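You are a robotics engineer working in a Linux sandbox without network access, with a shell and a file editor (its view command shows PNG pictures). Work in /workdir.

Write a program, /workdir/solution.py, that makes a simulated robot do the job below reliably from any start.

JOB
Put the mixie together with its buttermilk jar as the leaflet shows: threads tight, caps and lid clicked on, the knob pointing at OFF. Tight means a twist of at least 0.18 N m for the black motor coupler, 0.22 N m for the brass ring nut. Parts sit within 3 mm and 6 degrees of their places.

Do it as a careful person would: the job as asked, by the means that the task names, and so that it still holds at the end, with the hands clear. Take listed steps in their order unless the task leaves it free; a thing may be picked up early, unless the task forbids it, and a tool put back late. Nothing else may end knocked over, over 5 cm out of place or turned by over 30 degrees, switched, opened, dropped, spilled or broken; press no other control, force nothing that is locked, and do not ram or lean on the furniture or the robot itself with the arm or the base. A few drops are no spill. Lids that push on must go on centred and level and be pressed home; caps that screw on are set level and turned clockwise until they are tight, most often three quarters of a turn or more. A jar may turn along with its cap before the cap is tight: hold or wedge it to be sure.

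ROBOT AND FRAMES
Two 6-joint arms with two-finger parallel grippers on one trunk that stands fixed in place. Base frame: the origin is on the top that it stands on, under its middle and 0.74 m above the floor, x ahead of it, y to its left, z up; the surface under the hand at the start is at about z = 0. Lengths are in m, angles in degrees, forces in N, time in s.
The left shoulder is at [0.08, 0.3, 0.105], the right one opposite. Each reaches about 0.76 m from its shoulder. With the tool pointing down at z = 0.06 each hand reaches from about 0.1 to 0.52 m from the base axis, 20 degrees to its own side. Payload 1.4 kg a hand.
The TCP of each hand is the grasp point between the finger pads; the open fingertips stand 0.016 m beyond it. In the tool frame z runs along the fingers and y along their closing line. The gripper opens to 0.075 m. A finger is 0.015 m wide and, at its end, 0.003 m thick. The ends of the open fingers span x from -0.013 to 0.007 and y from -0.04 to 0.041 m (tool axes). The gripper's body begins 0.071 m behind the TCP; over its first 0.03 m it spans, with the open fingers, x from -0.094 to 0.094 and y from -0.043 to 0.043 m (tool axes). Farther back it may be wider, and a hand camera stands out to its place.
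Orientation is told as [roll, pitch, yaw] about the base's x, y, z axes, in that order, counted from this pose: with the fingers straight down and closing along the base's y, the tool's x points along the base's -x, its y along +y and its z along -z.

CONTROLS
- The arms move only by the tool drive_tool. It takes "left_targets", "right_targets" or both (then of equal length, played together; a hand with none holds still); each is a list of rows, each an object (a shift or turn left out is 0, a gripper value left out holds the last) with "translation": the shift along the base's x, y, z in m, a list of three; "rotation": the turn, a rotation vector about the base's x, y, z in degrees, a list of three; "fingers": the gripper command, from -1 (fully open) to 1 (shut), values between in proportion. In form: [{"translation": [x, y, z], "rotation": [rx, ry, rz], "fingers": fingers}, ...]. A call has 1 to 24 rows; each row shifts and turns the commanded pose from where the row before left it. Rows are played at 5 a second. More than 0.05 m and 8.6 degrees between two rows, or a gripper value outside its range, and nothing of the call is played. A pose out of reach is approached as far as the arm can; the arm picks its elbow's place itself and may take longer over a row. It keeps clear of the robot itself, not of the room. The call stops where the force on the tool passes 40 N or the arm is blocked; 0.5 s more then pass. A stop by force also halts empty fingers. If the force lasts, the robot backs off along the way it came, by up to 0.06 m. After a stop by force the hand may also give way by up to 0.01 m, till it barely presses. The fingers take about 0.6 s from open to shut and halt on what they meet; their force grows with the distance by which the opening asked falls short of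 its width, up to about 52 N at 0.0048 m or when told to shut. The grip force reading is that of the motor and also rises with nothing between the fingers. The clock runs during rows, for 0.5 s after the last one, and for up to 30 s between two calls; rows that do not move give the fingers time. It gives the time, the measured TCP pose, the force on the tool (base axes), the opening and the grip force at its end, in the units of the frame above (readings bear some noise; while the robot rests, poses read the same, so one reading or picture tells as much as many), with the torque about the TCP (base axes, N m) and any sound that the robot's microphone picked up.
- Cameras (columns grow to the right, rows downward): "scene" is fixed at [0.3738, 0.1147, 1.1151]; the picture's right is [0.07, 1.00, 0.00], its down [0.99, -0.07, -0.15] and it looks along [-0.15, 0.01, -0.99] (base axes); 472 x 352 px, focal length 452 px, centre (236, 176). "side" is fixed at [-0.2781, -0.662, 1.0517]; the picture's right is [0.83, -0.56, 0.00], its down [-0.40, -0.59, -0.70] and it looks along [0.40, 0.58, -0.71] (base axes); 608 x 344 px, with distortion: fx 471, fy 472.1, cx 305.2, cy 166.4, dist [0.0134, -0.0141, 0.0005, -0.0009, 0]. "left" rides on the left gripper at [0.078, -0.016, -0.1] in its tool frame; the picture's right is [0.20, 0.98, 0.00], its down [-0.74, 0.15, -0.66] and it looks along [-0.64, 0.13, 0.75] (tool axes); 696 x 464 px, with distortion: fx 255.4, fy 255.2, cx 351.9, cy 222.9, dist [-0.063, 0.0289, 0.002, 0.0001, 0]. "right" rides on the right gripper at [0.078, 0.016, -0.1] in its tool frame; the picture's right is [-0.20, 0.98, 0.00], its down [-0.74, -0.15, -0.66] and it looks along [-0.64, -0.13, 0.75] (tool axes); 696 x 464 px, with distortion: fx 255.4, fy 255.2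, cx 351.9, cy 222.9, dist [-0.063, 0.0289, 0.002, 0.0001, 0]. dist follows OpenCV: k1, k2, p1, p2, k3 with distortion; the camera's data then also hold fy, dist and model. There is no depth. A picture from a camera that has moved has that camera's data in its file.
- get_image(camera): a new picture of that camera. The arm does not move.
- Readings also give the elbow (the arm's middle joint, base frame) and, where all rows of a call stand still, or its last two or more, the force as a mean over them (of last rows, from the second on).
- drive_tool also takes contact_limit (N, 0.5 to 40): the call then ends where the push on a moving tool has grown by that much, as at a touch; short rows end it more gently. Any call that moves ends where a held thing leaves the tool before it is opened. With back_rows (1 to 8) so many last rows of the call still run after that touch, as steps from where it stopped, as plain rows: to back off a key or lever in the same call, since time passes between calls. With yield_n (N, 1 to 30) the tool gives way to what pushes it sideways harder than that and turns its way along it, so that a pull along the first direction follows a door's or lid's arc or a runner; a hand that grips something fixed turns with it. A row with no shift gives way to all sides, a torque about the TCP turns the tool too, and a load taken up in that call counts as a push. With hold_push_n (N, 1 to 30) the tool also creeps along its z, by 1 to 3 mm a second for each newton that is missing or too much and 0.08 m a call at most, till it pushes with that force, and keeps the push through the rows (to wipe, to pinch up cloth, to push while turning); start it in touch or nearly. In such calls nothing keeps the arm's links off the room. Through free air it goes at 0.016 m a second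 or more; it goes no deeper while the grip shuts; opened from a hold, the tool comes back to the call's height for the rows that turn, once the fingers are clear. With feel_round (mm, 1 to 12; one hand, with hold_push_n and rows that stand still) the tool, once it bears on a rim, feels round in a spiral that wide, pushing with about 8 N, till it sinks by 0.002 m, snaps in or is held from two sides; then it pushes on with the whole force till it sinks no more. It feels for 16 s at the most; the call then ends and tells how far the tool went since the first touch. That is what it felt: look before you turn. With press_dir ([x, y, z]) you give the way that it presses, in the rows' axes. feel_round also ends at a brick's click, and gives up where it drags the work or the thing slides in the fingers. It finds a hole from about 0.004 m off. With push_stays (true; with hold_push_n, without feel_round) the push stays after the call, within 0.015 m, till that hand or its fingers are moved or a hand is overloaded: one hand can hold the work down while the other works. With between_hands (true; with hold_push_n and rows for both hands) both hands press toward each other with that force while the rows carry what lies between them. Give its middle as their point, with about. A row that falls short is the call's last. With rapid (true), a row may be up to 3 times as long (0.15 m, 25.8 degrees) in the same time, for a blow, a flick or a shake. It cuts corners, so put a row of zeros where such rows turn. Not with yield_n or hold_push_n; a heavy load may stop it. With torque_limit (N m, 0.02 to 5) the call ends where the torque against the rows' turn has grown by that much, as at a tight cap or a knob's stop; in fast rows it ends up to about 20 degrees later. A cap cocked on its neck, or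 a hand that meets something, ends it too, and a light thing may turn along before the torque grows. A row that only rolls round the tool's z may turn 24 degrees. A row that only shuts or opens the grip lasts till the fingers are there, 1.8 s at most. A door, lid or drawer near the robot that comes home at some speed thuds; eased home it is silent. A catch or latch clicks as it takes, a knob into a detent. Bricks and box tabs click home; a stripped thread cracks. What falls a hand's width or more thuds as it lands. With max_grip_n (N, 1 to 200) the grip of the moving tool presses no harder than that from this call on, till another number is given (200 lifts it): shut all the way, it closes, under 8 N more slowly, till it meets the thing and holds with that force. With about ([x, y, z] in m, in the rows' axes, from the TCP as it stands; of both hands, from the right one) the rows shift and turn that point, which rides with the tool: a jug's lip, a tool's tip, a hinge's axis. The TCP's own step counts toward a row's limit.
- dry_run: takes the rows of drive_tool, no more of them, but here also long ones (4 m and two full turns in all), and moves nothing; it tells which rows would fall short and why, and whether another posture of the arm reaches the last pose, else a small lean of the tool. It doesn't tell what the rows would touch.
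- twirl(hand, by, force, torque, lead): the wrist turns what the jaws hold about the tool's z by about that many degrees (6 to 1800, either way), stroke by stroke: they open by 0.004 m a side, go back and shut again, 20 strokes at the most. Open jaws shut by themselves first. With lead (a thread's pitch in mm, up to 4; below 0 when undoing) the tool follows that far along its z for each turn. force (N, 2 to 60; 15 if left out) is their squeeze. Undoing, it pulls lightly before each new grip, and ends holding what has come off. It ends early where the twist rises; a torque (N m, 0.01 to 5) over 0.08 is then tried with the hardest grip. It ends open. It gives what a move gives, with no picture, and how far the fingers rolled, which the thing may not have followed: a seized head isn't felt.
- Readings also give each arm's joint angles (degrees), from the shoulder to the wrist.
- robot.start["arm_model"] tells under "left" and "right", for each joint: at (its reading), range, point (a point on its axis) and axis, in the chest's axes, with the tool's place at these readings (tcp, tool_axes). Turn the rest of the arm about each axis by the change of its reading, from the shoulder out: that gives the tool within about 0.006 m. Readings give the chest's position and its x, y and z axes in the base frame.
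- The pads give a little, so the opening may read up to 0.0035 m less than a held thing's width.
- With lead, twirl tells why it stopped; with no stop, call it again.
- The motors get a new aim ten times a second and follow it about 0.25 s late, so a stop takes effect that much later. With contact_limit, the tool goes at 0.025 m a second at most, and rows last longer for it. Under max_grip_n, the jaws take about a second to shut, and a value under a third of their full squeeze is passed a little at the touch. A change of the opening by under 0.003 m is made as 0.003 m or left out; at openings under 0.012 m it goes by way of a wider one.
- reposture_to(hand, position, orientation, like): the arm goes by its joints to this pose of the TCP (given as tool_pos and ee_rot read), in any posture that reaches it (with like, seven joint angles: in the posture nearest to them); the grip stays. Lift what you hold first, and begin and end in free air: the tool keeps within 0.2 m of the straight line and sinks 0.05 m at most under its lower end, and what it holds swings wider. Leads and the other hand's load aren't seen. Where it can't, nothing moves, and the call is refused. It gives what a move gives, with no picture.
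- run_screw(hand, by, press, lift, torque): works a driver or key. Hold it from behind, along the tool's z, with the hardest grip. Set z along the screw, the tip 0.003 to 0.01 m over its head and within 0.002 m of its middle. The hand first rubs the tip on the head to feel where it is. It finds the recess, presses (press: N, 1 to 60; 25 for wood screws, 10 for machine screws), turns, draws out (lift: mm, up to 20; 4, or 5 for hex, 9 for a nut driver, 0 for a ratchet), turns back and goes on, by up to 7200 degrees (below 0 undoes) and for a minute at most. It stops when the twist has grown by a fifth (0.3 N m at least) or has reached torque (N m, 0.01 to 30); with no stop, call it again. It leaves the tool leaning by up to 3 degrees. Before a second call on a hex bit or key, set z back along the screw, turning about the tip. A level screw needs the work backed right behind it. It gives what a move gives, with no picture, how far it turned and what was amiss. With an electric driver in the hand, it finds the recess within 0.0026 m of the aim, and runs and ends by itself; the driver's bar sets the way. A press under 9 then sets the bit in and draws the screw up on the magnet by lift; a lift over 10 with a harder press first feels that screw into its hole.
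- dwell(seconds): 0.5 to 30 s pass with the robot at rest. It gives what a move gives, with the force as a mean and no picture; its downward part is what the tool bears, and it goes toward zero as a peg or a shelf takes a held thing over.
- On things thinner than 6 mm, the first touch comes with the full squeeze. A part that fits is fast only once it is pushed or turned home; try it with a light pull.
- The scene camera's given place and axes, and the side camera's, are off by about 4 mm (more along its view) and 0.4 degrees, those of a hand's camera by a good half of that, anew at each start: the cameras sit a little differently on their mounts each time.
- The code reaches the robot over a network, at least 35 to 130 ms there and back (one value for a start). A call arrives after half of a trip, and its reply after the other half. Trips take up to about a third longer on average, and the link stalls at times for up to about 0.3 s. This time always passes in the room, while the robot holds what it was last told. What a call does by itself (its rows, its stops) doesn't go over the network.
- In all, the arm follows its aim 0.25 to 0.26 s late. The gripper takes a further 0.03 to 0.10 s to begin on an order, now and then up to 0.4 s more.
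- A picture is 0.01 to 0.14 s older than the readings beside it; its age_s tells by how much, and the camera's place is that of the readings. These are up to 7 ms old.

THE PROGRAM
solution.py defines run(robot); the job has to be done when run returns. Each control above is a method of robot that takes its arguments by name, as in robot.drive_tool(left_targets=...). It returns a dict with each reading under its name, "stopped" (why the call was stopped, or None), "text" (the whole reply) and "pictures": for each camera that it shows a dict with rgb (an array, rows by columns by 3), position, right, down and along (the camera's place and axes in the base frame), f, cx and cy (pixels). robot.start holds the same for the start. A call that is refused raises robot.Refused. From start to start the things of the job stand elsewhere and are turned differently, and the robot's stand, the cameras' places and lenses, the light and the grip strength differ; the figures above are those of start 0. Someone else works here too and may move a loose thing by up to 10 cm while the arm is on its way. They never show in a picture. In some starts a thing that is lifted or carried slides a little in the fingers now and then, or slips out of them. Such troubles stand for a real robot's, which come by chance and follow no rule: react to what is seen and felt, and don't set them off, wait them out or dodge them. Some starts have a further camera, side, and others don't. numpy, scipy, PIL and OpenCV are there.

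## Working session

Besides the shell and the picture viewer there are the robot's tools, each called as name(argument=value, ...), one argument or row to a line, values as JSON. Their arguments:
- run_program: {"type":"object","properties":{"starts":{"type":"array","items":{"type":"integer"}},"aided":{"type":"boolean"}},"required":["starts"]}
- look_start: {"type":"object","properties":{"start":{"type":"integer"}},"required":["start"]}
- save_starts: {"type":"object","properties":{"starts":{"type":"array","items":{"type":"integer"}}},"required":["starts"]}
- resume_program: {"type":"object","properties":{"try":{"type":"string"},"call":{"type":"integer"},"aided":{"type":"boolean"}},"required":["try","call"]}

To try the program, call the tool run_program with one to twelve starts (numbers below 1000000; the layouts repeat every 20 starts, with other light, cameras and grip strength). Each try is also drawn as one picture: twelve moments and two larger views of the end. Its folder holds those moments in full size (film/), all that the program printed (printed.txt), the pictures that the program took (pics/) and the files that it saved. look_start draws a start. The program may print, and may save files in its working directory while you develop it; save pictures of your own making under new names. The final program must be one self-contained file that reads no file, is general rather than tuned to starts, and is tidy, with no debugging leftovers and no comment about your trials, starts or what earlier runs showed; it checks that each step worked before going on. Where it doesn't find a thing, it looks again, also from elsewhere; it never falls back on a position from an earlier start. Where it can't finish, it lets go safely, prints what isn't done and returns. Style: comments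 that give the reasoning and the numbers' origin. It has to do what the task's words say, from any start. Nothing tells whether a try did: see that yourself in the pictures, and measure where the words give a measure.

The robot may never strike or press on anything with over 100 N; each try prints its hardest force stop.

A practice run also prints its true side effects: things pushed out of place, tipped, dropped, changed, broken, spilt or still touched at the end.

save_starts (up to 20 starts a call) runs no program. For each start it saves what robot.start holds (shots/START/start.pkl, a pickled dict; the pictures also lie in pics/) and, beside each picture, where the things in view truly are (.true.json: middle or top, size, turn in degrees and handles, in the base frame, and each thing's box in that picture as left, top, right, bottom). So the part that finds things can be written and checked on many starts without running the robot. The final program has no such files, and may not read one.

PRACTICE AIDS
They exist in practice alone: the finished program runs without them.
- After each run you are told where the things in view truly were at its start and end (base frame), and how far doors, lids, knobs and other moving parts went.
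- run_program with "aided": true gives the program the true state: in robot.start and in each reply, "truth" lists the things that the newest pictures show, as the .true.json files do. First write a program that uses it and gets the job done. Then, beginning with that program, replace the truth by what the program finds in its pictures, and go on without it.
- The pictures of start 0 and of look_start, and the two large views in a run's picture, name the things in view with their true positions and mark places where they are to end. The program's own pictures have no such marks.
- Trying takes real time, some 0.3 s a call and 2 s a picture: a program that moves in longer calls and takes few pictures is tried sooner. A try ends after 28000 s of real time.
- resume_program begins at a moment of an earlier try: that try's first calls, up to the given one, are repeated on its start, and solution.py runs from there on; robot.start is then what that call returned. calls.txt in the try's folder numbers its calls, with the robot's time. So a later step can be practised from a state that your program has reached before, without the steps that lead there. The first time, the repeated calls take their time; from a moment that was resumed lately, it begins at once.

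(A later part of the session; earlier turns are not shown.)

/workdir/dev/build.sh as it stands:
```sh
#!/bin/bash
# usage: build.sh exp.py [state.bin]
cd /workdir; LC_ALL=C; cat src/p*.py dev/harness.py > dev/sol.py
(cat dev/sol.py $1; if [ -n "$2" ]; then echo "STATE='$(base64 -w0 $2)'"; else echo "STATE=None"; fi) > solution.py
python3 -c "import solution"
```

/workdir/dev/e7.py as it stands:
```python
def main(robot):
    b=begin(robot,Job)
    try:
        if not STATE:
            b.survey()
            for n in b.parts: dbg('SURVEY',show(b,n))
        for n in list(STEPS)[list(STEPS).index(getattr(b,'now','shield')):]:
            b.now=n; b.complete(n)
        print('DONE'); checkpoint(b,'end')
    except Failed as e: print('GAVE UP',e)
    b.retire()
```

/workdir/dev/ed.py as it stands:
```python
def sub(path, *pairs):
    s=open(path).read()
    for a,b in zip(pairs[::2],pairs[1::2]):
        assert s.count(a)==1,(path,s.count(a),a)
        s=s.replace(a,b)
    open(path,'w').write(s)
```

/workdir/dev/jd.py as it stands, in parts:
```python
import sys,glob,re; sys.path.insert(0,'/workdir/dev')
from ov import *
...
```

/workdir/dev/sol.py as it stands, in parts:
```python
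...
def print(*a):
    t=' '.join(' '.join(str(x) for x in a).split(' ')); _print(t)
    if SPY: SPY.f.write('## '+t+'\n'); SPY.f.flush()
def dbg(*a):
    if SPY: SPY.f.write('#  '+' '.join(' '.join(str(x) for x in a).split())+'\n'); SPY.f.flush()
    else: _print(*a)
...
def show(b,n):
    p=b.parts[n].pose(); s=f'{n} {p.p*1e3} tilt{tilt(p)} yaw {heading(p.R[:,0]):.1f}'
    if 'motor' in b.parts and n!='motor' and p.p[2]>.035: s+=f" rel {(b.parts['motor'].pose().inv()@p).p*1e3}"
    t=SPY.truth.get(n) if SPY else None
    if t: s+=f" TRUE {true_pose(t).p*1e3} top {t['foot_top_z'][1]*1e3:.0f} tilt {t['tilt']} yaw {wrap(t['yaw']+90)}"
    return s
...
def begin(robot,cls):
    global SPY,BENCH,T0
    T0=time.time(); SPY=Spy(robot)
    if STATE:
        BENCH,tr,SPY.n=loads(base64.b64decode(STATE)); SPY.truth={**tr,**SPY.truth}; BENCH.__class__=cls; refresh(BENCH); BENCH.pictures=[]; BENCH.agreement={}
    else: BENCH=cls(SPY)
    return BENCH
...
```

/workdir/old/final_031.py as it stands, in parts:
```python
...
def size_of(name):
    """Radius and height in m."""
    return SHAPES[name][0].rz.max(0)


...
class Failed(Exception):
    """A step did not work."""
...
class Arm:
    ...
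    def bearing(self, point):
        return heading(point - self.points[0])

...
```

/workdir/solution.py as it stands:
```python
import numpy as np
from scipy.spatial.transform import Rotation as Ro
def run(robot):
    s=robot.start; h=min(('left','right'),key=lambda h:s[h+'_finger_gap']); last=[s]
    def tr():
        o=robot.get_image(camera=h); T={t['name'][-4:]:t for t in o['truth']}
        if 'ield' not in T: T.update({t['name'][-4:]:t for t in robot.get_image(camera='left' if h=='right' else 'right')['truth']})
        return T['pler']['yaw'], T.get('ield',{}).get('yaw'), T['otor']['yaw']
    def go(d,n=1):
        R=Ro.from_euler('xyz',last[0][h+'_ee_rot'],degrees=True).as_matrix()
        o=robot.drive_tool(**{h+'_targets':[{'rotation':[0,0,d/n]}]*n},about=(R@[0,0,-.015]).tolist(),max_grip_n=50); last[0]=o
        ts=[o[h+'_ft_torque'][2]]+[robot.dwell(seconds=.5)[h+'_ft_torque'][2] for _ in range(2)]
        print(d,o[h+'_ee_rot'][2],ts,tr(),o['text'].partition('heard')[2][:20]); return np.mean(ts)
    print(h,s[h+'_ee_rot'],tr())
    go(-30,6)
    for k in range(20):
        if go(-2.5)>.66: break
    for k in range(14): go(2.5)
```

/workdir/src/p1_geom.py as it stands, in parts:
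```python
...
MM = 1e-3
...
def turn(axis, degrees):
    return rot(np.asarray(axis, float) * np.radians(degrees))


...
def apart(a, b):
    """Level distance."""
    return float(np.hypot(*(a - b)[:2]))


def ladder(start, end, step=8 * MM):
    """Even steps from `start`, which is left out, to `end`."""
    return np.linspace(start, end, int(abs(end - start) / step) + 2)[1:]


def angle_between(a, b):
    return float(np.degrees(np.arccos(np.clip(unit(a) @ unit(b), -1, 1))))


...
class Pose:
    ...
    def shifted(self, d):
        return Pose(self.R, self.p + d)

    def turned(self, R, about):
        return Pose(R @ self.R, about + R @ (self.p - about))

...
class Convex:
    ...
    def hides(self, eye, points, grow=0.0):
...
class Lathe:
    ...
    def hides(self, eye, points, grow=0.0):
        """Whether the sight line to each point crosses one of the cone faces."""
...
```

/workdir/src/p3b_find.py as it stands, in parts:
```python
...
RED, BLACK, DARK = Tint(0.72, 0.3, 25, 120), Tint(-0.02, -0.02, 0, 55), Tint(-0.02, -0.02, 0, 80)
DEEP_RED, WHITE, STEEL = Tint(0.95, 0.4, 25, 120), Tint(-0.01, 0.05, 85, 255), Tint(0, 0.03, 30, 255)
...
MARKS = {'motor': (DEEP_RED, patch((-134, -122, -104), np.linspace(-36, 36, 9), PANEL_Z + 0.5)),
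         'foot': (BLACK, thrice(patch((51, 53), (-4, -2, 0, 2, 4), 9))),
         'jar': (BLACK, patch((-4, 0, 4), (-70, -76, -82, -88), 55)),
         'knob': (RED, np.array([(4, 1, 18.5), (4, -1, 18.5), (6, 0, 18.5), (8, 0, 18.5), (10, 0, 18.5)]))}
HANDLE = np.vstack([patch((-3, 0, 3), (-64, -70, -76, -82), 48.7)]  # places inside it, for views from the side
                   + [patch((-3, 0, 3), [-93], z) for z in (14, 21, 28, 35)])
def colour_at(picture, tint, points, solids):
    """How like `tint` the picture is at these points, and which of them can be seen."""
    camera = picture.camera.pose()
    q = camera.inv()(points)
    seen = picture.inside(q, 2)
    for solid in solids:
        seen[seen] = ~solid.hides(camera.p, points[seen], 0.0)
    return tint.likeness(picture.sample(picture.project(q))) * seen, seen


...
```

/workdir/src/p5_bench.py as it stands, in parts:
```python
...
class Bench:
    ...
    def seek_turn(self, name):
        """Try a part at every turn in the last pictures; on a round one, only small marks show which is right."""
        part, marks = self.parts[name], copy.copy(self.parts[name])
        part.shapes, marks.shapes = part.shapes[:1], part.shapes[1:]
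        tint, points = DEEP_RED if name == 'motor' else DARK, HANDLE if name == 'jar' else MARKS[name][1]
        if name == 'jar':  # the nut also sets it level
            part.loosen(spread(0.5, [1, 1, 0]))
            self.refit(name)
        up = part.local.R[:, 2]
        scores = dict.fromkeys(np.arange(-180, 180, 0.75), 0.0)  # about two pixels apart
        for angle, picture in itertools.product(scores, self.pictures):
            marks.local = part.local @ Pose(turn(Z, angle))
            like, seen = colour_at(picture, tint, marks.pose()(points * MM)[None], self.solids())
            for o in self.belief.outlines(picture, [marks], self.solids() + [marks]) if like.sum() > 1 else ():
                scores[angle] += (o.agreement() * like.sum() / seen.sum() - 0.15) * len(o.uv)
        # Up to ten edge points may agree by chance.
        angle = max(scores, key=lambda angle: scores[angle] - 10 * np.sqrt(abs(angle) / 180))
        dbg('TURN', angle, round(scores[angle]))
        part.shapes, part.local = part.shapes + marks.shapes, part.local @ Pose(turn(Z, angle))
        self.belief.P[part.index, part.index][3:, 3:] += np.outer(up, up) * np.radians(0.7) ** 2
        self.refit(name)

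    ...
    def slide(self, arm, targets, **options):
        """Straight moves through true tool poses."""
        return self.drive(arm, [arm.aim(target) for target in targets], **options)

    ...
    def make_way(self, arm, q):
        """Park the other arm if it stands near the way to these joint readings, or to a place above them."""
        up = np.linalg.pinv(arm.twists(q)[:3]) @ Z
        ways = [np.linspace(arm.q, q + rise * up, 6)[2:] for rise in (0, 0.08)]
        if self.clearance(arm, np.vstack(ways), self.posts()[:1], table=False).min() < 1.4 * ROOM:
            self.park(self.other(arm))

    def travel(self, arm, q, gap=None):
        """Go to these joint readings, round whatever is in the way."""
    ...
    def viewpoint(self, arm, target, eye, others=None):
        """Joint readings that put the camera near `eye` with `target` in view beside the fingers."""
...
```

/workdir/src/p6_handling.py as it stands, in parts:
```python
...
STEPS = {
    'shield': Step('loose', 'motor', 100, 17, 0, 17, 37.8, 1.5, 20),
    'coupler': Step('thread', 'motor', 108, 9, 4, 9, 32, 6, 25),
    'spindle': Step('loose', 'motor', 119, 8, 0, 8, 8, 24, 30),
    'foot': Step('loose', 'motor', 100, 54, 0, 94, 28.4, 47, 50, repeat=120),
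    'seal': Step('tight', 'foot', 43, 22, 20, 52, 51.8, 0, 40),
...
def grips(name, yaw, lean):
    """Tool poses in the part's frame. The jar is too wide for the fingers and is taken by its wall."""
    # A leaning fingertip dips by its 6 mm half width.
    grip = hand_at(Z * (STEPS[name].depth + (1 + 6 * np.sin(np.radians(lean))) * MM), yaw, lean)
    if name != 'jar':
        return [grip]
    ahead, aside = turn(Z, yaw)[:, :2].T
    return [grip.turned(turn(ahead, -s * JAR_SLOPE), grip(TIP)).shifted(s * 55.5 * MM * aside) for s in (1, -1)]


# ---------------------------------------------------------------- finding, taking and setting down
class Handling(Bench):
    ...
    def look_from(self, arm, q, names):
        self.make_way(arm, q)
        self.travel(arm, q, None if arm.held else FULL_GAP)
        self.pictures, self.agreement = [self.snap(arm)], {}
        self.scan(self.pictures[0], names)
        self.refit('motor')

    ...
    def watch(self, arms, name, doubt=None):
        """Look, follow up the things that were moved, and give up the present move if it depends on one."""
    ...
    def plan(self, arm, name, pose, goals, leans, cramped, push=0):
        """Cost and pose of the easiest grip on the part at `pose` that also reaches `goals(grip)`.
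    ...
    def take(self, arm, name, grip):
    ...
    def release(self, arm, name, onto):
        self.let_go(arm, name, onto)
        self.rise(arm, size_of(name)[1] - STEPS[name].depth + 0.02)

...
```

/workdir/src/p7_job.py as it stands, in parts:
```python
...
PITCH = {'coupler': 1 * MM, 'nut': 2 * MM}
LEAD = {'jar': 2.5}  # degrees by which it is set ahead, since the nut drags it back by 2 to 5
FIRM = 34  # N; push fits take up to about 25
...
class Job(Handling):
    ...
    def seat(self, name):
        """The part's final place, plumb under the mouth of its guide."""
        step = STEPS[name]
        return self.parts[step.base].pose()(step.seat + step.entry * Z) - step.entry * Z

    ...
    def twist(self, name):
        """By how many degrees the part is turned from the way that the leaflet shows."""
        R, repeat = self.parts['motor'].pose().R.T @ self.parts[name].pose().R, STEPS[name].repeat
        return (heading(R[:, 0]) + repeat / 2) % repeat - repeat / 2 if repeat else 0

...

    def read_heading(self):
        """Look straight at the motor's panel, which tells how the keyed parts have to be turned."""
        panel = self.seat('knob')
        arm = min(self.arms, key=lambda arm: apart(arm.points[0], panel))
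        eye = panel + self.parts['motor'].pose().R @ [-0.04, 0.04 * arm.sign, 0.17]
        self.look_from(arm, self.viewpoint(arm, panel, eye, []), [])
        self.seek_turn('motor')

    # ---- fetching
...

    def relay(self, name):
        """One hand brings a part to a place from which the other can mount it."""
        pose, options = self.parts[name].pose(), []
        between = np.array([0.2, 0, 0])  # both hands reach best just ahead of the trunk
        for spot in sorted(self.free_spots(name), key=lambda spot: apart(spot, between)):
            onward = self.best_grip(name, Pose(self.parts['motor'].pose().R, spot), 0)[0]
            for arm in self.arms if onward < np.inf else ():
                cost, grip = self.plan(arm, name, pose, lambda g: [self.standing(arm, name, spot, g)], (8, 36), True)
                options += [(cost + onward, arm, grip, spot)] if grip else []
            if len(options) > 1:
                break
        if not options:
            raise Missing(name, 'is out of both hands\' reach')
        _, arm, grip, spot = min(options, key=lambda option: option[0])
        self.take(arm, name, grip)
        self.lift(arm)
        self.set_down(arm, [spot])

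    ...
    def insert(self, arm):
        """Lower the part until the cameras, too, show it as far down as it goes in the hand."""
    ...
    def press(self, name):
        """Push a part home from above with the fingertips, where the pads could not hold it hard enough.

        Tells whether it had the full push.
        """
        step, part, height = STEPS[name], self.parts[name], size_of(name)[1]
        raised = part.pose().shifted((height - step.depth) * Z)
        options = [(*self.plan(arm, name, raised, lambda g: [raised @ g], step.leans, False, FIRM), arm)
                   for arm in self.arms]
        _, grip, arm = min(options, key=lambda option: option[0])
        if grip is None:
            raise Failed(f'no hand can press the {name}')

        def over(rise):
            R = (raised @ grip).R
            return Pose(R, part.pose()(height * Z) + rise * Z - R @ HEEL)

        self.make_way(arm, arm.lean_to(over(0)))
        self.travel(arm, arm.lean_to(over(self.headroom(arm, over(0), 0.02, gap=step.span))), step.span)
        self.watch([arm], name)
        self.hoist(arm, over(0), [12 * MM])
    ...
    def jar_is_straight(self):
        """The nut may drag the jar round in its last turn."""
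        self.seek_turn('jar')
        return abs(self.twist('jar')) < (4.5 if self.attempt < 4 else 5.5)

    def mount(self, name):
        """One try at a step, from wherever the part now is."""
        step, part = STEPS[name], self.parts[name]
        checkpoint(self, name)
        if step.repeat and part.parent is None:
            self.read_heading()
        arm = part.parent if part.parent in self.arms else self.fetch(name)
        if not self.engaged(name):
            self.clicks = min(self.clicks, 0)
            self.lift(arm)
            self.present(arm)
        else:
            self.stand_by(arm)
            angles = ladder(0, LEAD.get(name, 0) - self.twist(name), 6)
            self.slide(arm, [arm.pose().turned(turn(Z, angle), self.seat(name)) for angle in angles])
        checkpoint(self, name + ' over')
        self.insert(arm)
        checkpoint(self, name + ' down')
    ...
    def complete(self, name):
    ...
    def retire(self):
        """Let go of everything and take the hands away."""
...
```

```bash
cd /workdir; cp old/final_031.py solution.py; cat > /tmp/ed1.py <<'EOF'
import sys; sys.path.insert(0,'/workdir/dev')
from ed import sub
sub('src/p3b_find.py', """    for solid in solids:
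        seen[seen] = ~solid.hides(camera.p, points[seen], 0.0)
""", """    for solid in solids:  # a dark finger's edge would pass for a mark
        seen[seen] = ~solid.hides(camera.p, points[seen], 3 * MM * (solid.name == 'finger'))
""")
sub('src/p5_bench.py', """        tint, points = DEEP_RED if name == 'motor' else DARK, HANDLE if name == 'jar' else MARKS[name][1]
""", """        tint, points = {**MARKS, 'jar': (DARK, HANDLE), 'foot': (DARK, MARKS['foot'][1])}[name]
""")
sub('src/p6_handling.py', '''The jar is too wide for the fingers and is taken by its wall."""''', '''The jar is too wide, and is taken by its wall, away from the handle."""''')
sub('src/p6_handling.py', """.shifted(s * 55.5 * MM * aside) for s in (1, -1)]
""", """.shifted(s * 55.5 * MM * aside)
            for s in (1, -1) if angle_between(s * aside, -Y) > 20]
""")
sub('src/p7_job.py', """LEAD = {'jar': 2.5}  # degrees by which it is set ahead, since the nut drags it back by 2 to 5""",
 """LEAD = {'jar': 1.5}  # degrees by which it is set ahead, since the nut drags it back by about 2""")
sub('src/p7_job.py', '''    def read_heading(self):
        """Look straight at the motor's panel, which tells how the keyed parts have to be turned."""
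        panel = self.seat('knob')
        arm = min(self.arms, key=lambda arm: apart(arm.points[0], panel))
        eye = panel + self.parts['motor'].pose().R @ [-0.04, 0.04 * arm.sign, 0.17]
        self.look_from(arm, self.viewpoint(arm, panel, eye, []), [])
        self.seek_turn('motor')
''', '''    def read_heading(self, name):
        """Look straight down on the motor's panel, the jar's handle or the knob's pointer."""
        target = self.seat('knob') if name == 'motor' else self.parts[name].pose()(size_of(name)[1] * Z)
        arm = min(self.arms, key=lambda arm: apart(arm.points[0], target))
        eye = target + turn(Z, arm.bearing(target)) @ [-0.055, 0, 0.17]
        self.look_from(arm, self.viewpoint(arm, target, eye, []), [])
        self.watch([arm], name)
        self.seek_turn(name)
''')
sub('src/p7_job.py', """        if step.repeat and part.parent is None:
            self.read_heading()
""", """        if step.repeat and part.parent is None:
            for keyed in ['motor'] + [name] * (step.repeat == 360):
                self.read_heading(keyed)
        elif name == 'jar' and part.parent not in self.arms:
            self.wind_back()
""")
sub('src/p7_job.py', '''        """The nut may drag the jar round in its last turn."""
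        self.seek_turn('jar')
        return abs(self.twist('jar')) < (4.5 if self.attempt < 4 else 5.5)
''', '''        """The nut may drag the jar round in its last turn. Later the foot's play gives back about a degree."""
        self.seek_turn('jar')
        return abs(self.twist('jar') + 0.8) < (4 if self.attempt < 4 else 5)

    def wind_back(self):
        """Turn the jar on its foot, 40 degrees at a time, until one more grip can set it straight."""
        jar = self.parts['jar']
        for _ in range(int(abs(self.twist('jar')) / 40)):
            pose, turns = jar.pose(), [turn(Z, a) for a in ladder(0, -40 * np.sign(self.twist('jar')), 6)]
            arm, grip = self.easiest('jar', pose, pose.turned(turns[-1], pose.p), 0)
            self.take(arm, 'jar', grip)
            self.slide(arm, [arm.pose().turned(R, jar.pose().p) for R in turns])
            self.release(arm, 'jar', self.parts['foot'])
''')
sub('src/p7_job.py', '''        options = [(*self.plan(arm, name, raised, lambda g: [raised @ g], step.leans, False, FIRM), arm)
                   for arm in self.arms]
        _, grip, arm = min(options, key=lambda option: option[0])
        if grip is None:
            raise Failed(f'no hand can press the {name}')
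''', '''        arm, grip = self.easiest(name, raised, raised, FIRM)
''')
sub('src/p7_job.py', '''    def relay(self, name):
''', '''    def easiest(self, name, start, end, push):
        """The arm and grip for a short move of a mounted part."""
        options = [(*self.plan(arm, name, start, lambda g: [end @ g], STEPS[name].leans, False, push), arm)
                   for arm in self.arms]
        _, grip, arm = min(options, key=lambda option: option[0])
        if grip is None:
            raise Failed(f'no hand gets at the {name}')
        return arm, grip

    def relay(self, name):
''')
EOF
python3 /tmp/ed1.py; grep -n "def angle_between" -A4 src/p1_geom.py; grep -n "def turned" -A4 src/p1_geom.py; grep -n "def ladder" -A5 src/*.py; grep -n "CHECKPOINT" runs/030_start152/calls.log | sed -n 14,26p; cat > dev/e11.py <<'EOF'
def main(robot):
    b=begin(robot,Job)
    for n in ('jar','knob'):
        b.parts[n].local=b.parts[n].local@Pose(turn(Z,100 if n=='knob' else 0))
        b.read_heading(n); dbg('RES',show(b,n))
    b.parts['jar'].local=b.parts['jar'].local@Pose(turn(Z,160)); rh=b.read_heading; b.__class__=type('J',(Job,),dict(read_heading=lambda s,n:None)); globals()['J']=b.__class__; b.__class__.__module__=__name__
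    for n in ('jar','nut'):
        b.now=n; b.complete(n)
    print('DONE'); b.retire()
EOF
dev/build.sh dev/e11.py runs/030_start152/state_347.bin; sed -n 347p runs/030_start152/calls.txt
```

```text
52:def angle_between(a, b):
53-    return float(np.degrees(np.arccos(np.clip(unit(a) @ unit(b), -1, 1))))
54-
55-
56-def swing(a, b):
86:    def turned(self, R, about):
87-        return Pose(R @ self.R, about + R @ (self.p - about))
88-
89-    def minus(self, other):
90-        return np.r_[self.p - other.p, rotvec(self.R @ other.R.T)]
src/p1_geom.py:47:def ladder(start, end, step=8 * MM):
src/p1_geom.py-48-    """Even steps from `start`, which is left out, to `end`."""
src/p1_geom.py-49-    return np.linspace(start, end, int(abs(end - start) / step) + 2)[1:]
src/p1_geom.py-50-
src/p1_geom.py-51-
src/p1_geom.py-52-def angle_between(a, b):
687:#  CHECKPOINT seal over 327 t 590.5 real 852
717:#  CHECKPOINT seal down 343 t 618.9 real 917
725:#  CHECKPOINT jar 347 t 624.0 real 925
814:#  CHECKPOINT jar over 390 t 704.9 real 1026
826:#  CHECKPOINT jar down 396 t 712.4 real 1038
834:#  CHECKPOINT nut 400 t 717.4 real 1046
890:#  CHECKPOINT nut over 428 t 767.5 real 1104
900:#  CHECKPOINT nut down 433 t 773.0 real 1117
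1041:#  CHECKPOINT jar 524 t 950.6 real 1485
1064:#  CHECKPOINT jar over 536 t 979.0 real 1532
1072:#  CHECKPOINT jar down 540 t 982.0 real 1546
1080:#  CHECKPOINT nut 544 t 986.9 real 1554
1102:#  CHECKPOINT nut over 555 t 1004.3 real 1582
347 624.7 s get_image
```

resume_program(
  try="030_start152",
  call=347,
  aided=true,
)

```text
start 152: the program ran to its end; ended at 1165 s after 290 calls; force stops 0; side effects: none; picture: runs/036_start152/film.png
truly, at the start (base frame, m): mixie motor middle [0.313, 0.104, 0.059], turned -85.0 degrees; grey drip shield middle [0.234, -0.061, 0.008], turned -91.0 degrees; jar spindle middle [0.23, -0.221, 0.042], turned -91.0 degrees; black jar foot middle [0.23, 0.463, 0.037], turned -86.0 degrees; red seal middle [0.224, 0.288, 0.015], turned -86.0 degrees; steel mixie jar middle [0.399, 0.443, 0.038], turned -86.0 degrees; orange spacer middle [0.314, 0.294, 0.016], turned -86.0 degrees; wavy whipper middle [0.322, -0.158, 0.01], turned -91.0 degrees; black motor coupler middle [0.232, -0.141, 0.014], turned -91.0 degrees; brass ring nut middle [0.324, -0.068, 0.01], turned -91.0 degrees; blue spindle cap middle [0.32, -0.248, 0.013], turned -91.0 degrees; white jar lid middle [0.433, -0.111, 0.018], turned -91.0 degrees; red lid stopper middle [0.435, -0.261, 0.015], turned -91.0 degrees; speed knob middle [0.408, 0.3, 0.013], turned -86.0 degrees; teal tray middle [0.327, 0.395, 0.011], turned -86.0 degrees; dark green tray middle [0.347, -0.169, 0.007], turned -91.0 degrees
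truly, at the end (base frame, m): mixie motor middle [0.313, 0.104, 0.059], turned -85.0 degrees; grey drip shield middle [0.343, 0.107, 0.104], turned -61.0 degrees; jar spindle middle [0.343, 0.107, 0.157], turned -56.0 degrees; black jar foot middle [0.342, 0.105, 0.133], turned 154.0 degrees; red seal middle [0.342, 0.107, 0.145], turned -148.0 degrees; steel mixie jar middle [0.343, 0.086, 0.182], turned -88.0 degrees; orange spacer middle [0.314, 0.294, 0.016], turned -86.0 degrees; wavy whipper middle [0.322, -0.158, 0.01], turned -91.0 degrees; black motor coupler middle [0.343, 0.107, 0.117], turned -55.0 degrees; brass ring nut middle [0.343, 0.107, 0.157], turned -81.0 degrees; blue spindle cap middle [0.32, -0.248, 0.013], turned -91.0 degrees; white jar lid middle [0.433, -0.111, 0.018], turned -91.0 degrees; red lid stopper middle [0.434, -0.261, 0.015], turned -91.0 degrees; speed knob middle [0.408, 0.3, 0.013], turned -86.0 degrees; dishcloth middle [0.156, -0.497, 0.019], its own corners [[0.114, -0.474, 0.001], [0.111, -0.553, 0.007], [0.253, -0.544, 0.002], [0.3, -0.422, 0.001]], 27% lying open; teal tray middle [0.327, 0.395, 0.011], turned -86.0 degrees
nut: the jar has left its place
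DONE
real 1230 cpu 87
```

```bash
cd /workdir; grep -E "RES|TURN|grip jar|HOME|CHECKPOINT|^##" runs/036_start152/calls.log | cut -c1-170
```

```text
#  TURN -87.0 10
#  RES jar [393.4 464. 4. ] tilt[ 0.3 -0.1] yaw 3.7 TRUE [397.5 464.2 4. ] top 72 tilt 0 yaw 4.0
#  TURN -96.0 8
#  RES knob [404. 298.6 3.7] tilt[ 0.2 -0.1] yaw 6.3 TRUE [408. 300. 4.] top 22 tilt 0 yaw 4.0
#  CHECKPOINT jar 353 t 636.9 real 21
#  grip jar left 71 17
#  CHECKPOINT jar over 391 t 708.0 real 131
#  CHECKPOINT jar down 398 t 717.2 real 153
#  HOME? jar [-0.3 -0.6 0.4] 0.7 -0.2
#  CHECKPOINT nut 402 t 722.1 real 161
#  CHECKPOINT nut over 429 t 771.6 real 233
#  CHECKPOINT nut down 434 t 777.2 real 249
#  TURN -164.25 24
## nut: the jar has left its place
#  CHECKPOINT jar 527 t 959.5 real 757
#  grip jar left -95 15
#  grip jar left -80 19
#  grip jar left -95 15
#  grip jar left -95 19
#  CHECKPOINT jar over 577 t 1059.8 real 947
#  CHECKPOINT jar down 581 t 1062.8 real 966
#  HOME? jar [-1.3 -0.2 -0.8] 0.5 -0.4
#  CHECKPOINT nut 585 t 1067.7 real 976
#  CHECKPOINT nut over 596 t 1085.5 real 1015
#  CHECKPOINT nut down 600 t 1088.5 real 1033
#  TURN 0.0 47
#  HOME? nut [ 0.1 -0. -0.8] 0.4 0
#  TURN 0.0 48
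## DONE
## real 1230 cpu 87
```

```bash
cd /workdir && grep -n "^#  look" runs/036_start152/calls.log | head -4 | cut -c1-120; python3 dev/ov.py 036 350 jar 130; cp pics/o.png pics/o1.png; python3 dev/ov.py 036 353 knob 40; python3 -c "
import cv2,numpy as np
cv2.imwrite('pics/o.png',np.hstack([cv2.imread('pics/o1.png'),cv2.imread('pics/o.png')]))"
```

```text
4:#  look 349 0.1s jar:0.87 knob:0.94 fing:0.91 | jar [393.4 464.2 3.7] tilt[0.2 0. ] yaw 90.3 TRUE [397.5 464.2 4. ] to
6:#  look 350 0.1s jar:0.87 knob:0.91 fing:0.91 | jar [393.4 464.1 3.8] tilt[ 0.2 -0. ] yaw 90.3 TRUE [397.5 464.2 4. ] 
14:#  look 352 0.1s moto:0.60 jar:0.75 knob:0.81 fing:0.91 | motor [338.5 105.6 -0.1] tilt[ 0.3 -0. ] yaw 5.2 TRUE [342.
16:#  look 353 0.1s knob:0.81 jar:0.76 moto:0.69 fing:0.91 | knob [404. 298.6 3.7] tilt[ 0.2 -0.1] yaw 102.6 TRUE [408. 
350 {'jar': 0.87, 'knob': 0.91, 'finger': 0.91} jar [393.4 464.1   3.8] tilt[ 0.2 -0. ] yaw 90.3
353 {'knob': 0.81, 'jar': 0.76, 'motor': 0.69, 'finger': 0.91} knob [404.  298.6   3.7] tilt[ 0.2 -0.1] yaw 102.6
```

View /workdir/pics/o.png

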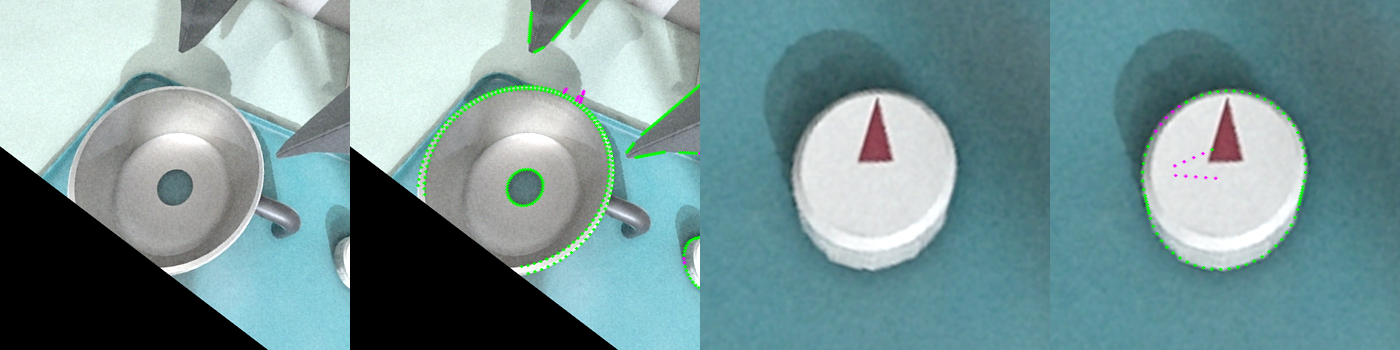

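```bash
cd /workdir && cat > /tmp/ed2.py <<'EOF'
import sys; sys.path.insert(0,'/workdir/dev')
from ed import sub
sub('src/p5_bench.py', """        # Up to ten edge points may agree by chance.
        angle = max(scores, key=lambda angle: scores[angle] - 10 * np.sqrt(abs(angle) / 180))
""", """        chance = 10 if part.parent else 5  # edge points that may agree by accident; fewer on a plain tray
        angle = max(scores, key=lambda angle: scores[angle] - chance * np.sqrt(abs(angle) / 180))
""")
sub('src/p7_job.py', """        eye = target + turn(Z, arm.bearing(target)) @ [-0.055, 0, 0.17]
        self.look_from(arm, self.viewpoint(arm, target, eye, []), [])
""", """        q = self.viewpoint(arm, target, target + turn(Z, arm.bearing(target)) @ [-0.055, 0, 0.16], [])
        self.make_way(arm, q)
        self.travel(arm, q, FULL_GAP)
""")
EOF
python3 /tmp/ed2.py; for r in 029_start121 029_start127 030_start133 030_start150; do echo == $r; dev/at $r "slipped\|left the tool" 4 2 230; done
```

```text
== 029_start121
640 l n7 [-0.2 0.7 34] [0.1 -0 -0.1] -> [306.8 -171.2 71.8] [0.2 -22.6 -61.8] F[-2.3 3.6 -1.5] T[-0.02 0.02 -0.01] g16.0/22.8
look 641 whip:0.71 lid:0.66 cap:0.83 fing:0.69 | whipper [304.2 -159.9 39.6] tilt[0.6 0.1] yaw 1.6 rel [-32 -281.3 39.5] TRUE [316 -159 39] top 51 tilt 0 yaw 2.0
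642 l n19 [17.1 287.1 197.4] [-2.9 -0.1 27.8] -> [339.5 -117.9 135.4] [2.3 -24.1 -58.8] F[0.1 -0.1 -0.4] T[-0.02 -0.04 -0.01] g0.0/0.4 stopped in row 4 (left hand): the held thing left the tool; the commanded pose is now the measu
## whipper: the whipper slipped out of the fingers
643 l n5 [-0 0 0] [-0 0 0] [0.81] -> [339.2 -117.8 136.3] [2.4 -24.1 -58.8] F[-0.5 1.6 -1.5] T[-0.03 -0.04 -0.06] g6.1/0.2
== 029_start127
settle [1.4 1.3 -1.5] [-0 0.3 -0.3]
283 l n6 [2.3 0.8 -0.9] [0.1 0.2 -0.5] -> [233.6 528.4 71.9] [-0.2 -17.3 84.4] F[-1.2 -0.4 0.3] T[-0.04 0.01 0.02] g44.8/0.0
settle [-0.4 0.1 0.7] [0.2 0 -0.1]
284 l n4 [0 0 0] [0 0 0] {'max_grip_n': 50} [1.0] -> [232.8 527.7 70.1] [0.1 -17.0 84.3] F[0.3 0.1 0.0] T[-0.04 -0.04 0.03] g27.2/46.0
285 l n7 [-0.2 -0.9 33.4] [-0.3 0.2 0] -> [233.5 525.9 99.9] [0.5 -16.5 84.0] F[-0.4 0.8 0.2] T[-0.02 -0.03 -0.05] g0.0/44.2 stopped in row 7 (left hand): the held thing left the tool; the commanded pose is now the measured one
## foot: the foot slipped out of the fingers
286 l n5 [-0 0 0] [0 -0 -0] [0.81] -> [233.3 526 100] [0.5 -16.5 84.1] F[0.7 0.4 -0.2] T[-0.01 -0.02 0.06] g6.0/0.0
== 030_start133
408 l n7 [-0.2 0 34] [0.2 -0.2 -0.3] -> [410.7 530.1 97.3] [-12.1 -15.1 -2.0] F[-1.5 -1.5 -3.2] T[0.07 -0.03 0.01] g3.4/58.9
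look 409 jar:0.52 knob:0.83 fing:0.68 | jar [418.2 480.4 32.4] tilt[0.5 1] yaw 3.4 TRUE [404.5 486.2 34] top 104 tilt 1 yaw 4.0
410 l n24 [-133.3 -336.8 169.2] [0.9 -8.6 0.6] -> [418.6 436 177.5] [-8.4 -18.2 -0.9] F[0.4 0.3 -0.3] T[0.0 -0.02 -0.04] g0.0/45.0 stopped in row 7 (left hand): the held thing left the tool; the commanded pose is now the measured 
## jar: the jar slipped out of the fingers
411 l n5 [-0 -0 -0] [-0 -0 0] [0.81] -> [418.5 436.2 177.6] [-8.4 -18.2 -0.9] F[-0.4 0.3 -0.1] T[-0.03 -0.01 0.0] g5.9/0.1
== 030_start150
689 l n7 [-0 0.5 34.2] [0 0.1 0.1] -> [329.2 -161.8 67.1] [-0.5 -22.1 -58.6] F[-1.6 3.3 -0.6] T[-0.01 -0.04 -0.01] g15.8/21.2
look 690 whip:0.70 lid:0.69 cap:0.86 fing:0.71 | whipper [320.1 -163.1 40.5] tilt[0.6 0.3] yaw 1.2 rel [-19.8 -264.4 39.7] TRUE [333 -160 40] top 52 tilt 0 yaw 5.0
691 l n19 [-11 265.3 199.7] [-2.8 0.1 22.3] -> [337 -116.8 164.7] [0.2 -27.2 -55.0] F[-1.3 1.0 -1.0] T[-0.04 -0.04 0.01] g0.0/20.1 stopped in row 5 (left hand): the held thing left the tool; the commanded pose is now the measured 
## whipper: the whipper slipped out of the fingers
692 l n5 [-0 0 0] [-0 0 0] [0.81] -> [337 -116.7 164.4] [0.2 -27.2 -55.0] F[0.9 -1.0 0.9] T[0.0 0.02 0.0] g5.9/0.2
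```

```bash
cd /workdir; dev/build.sh dev/e7.py
```

```text
(no output)
```

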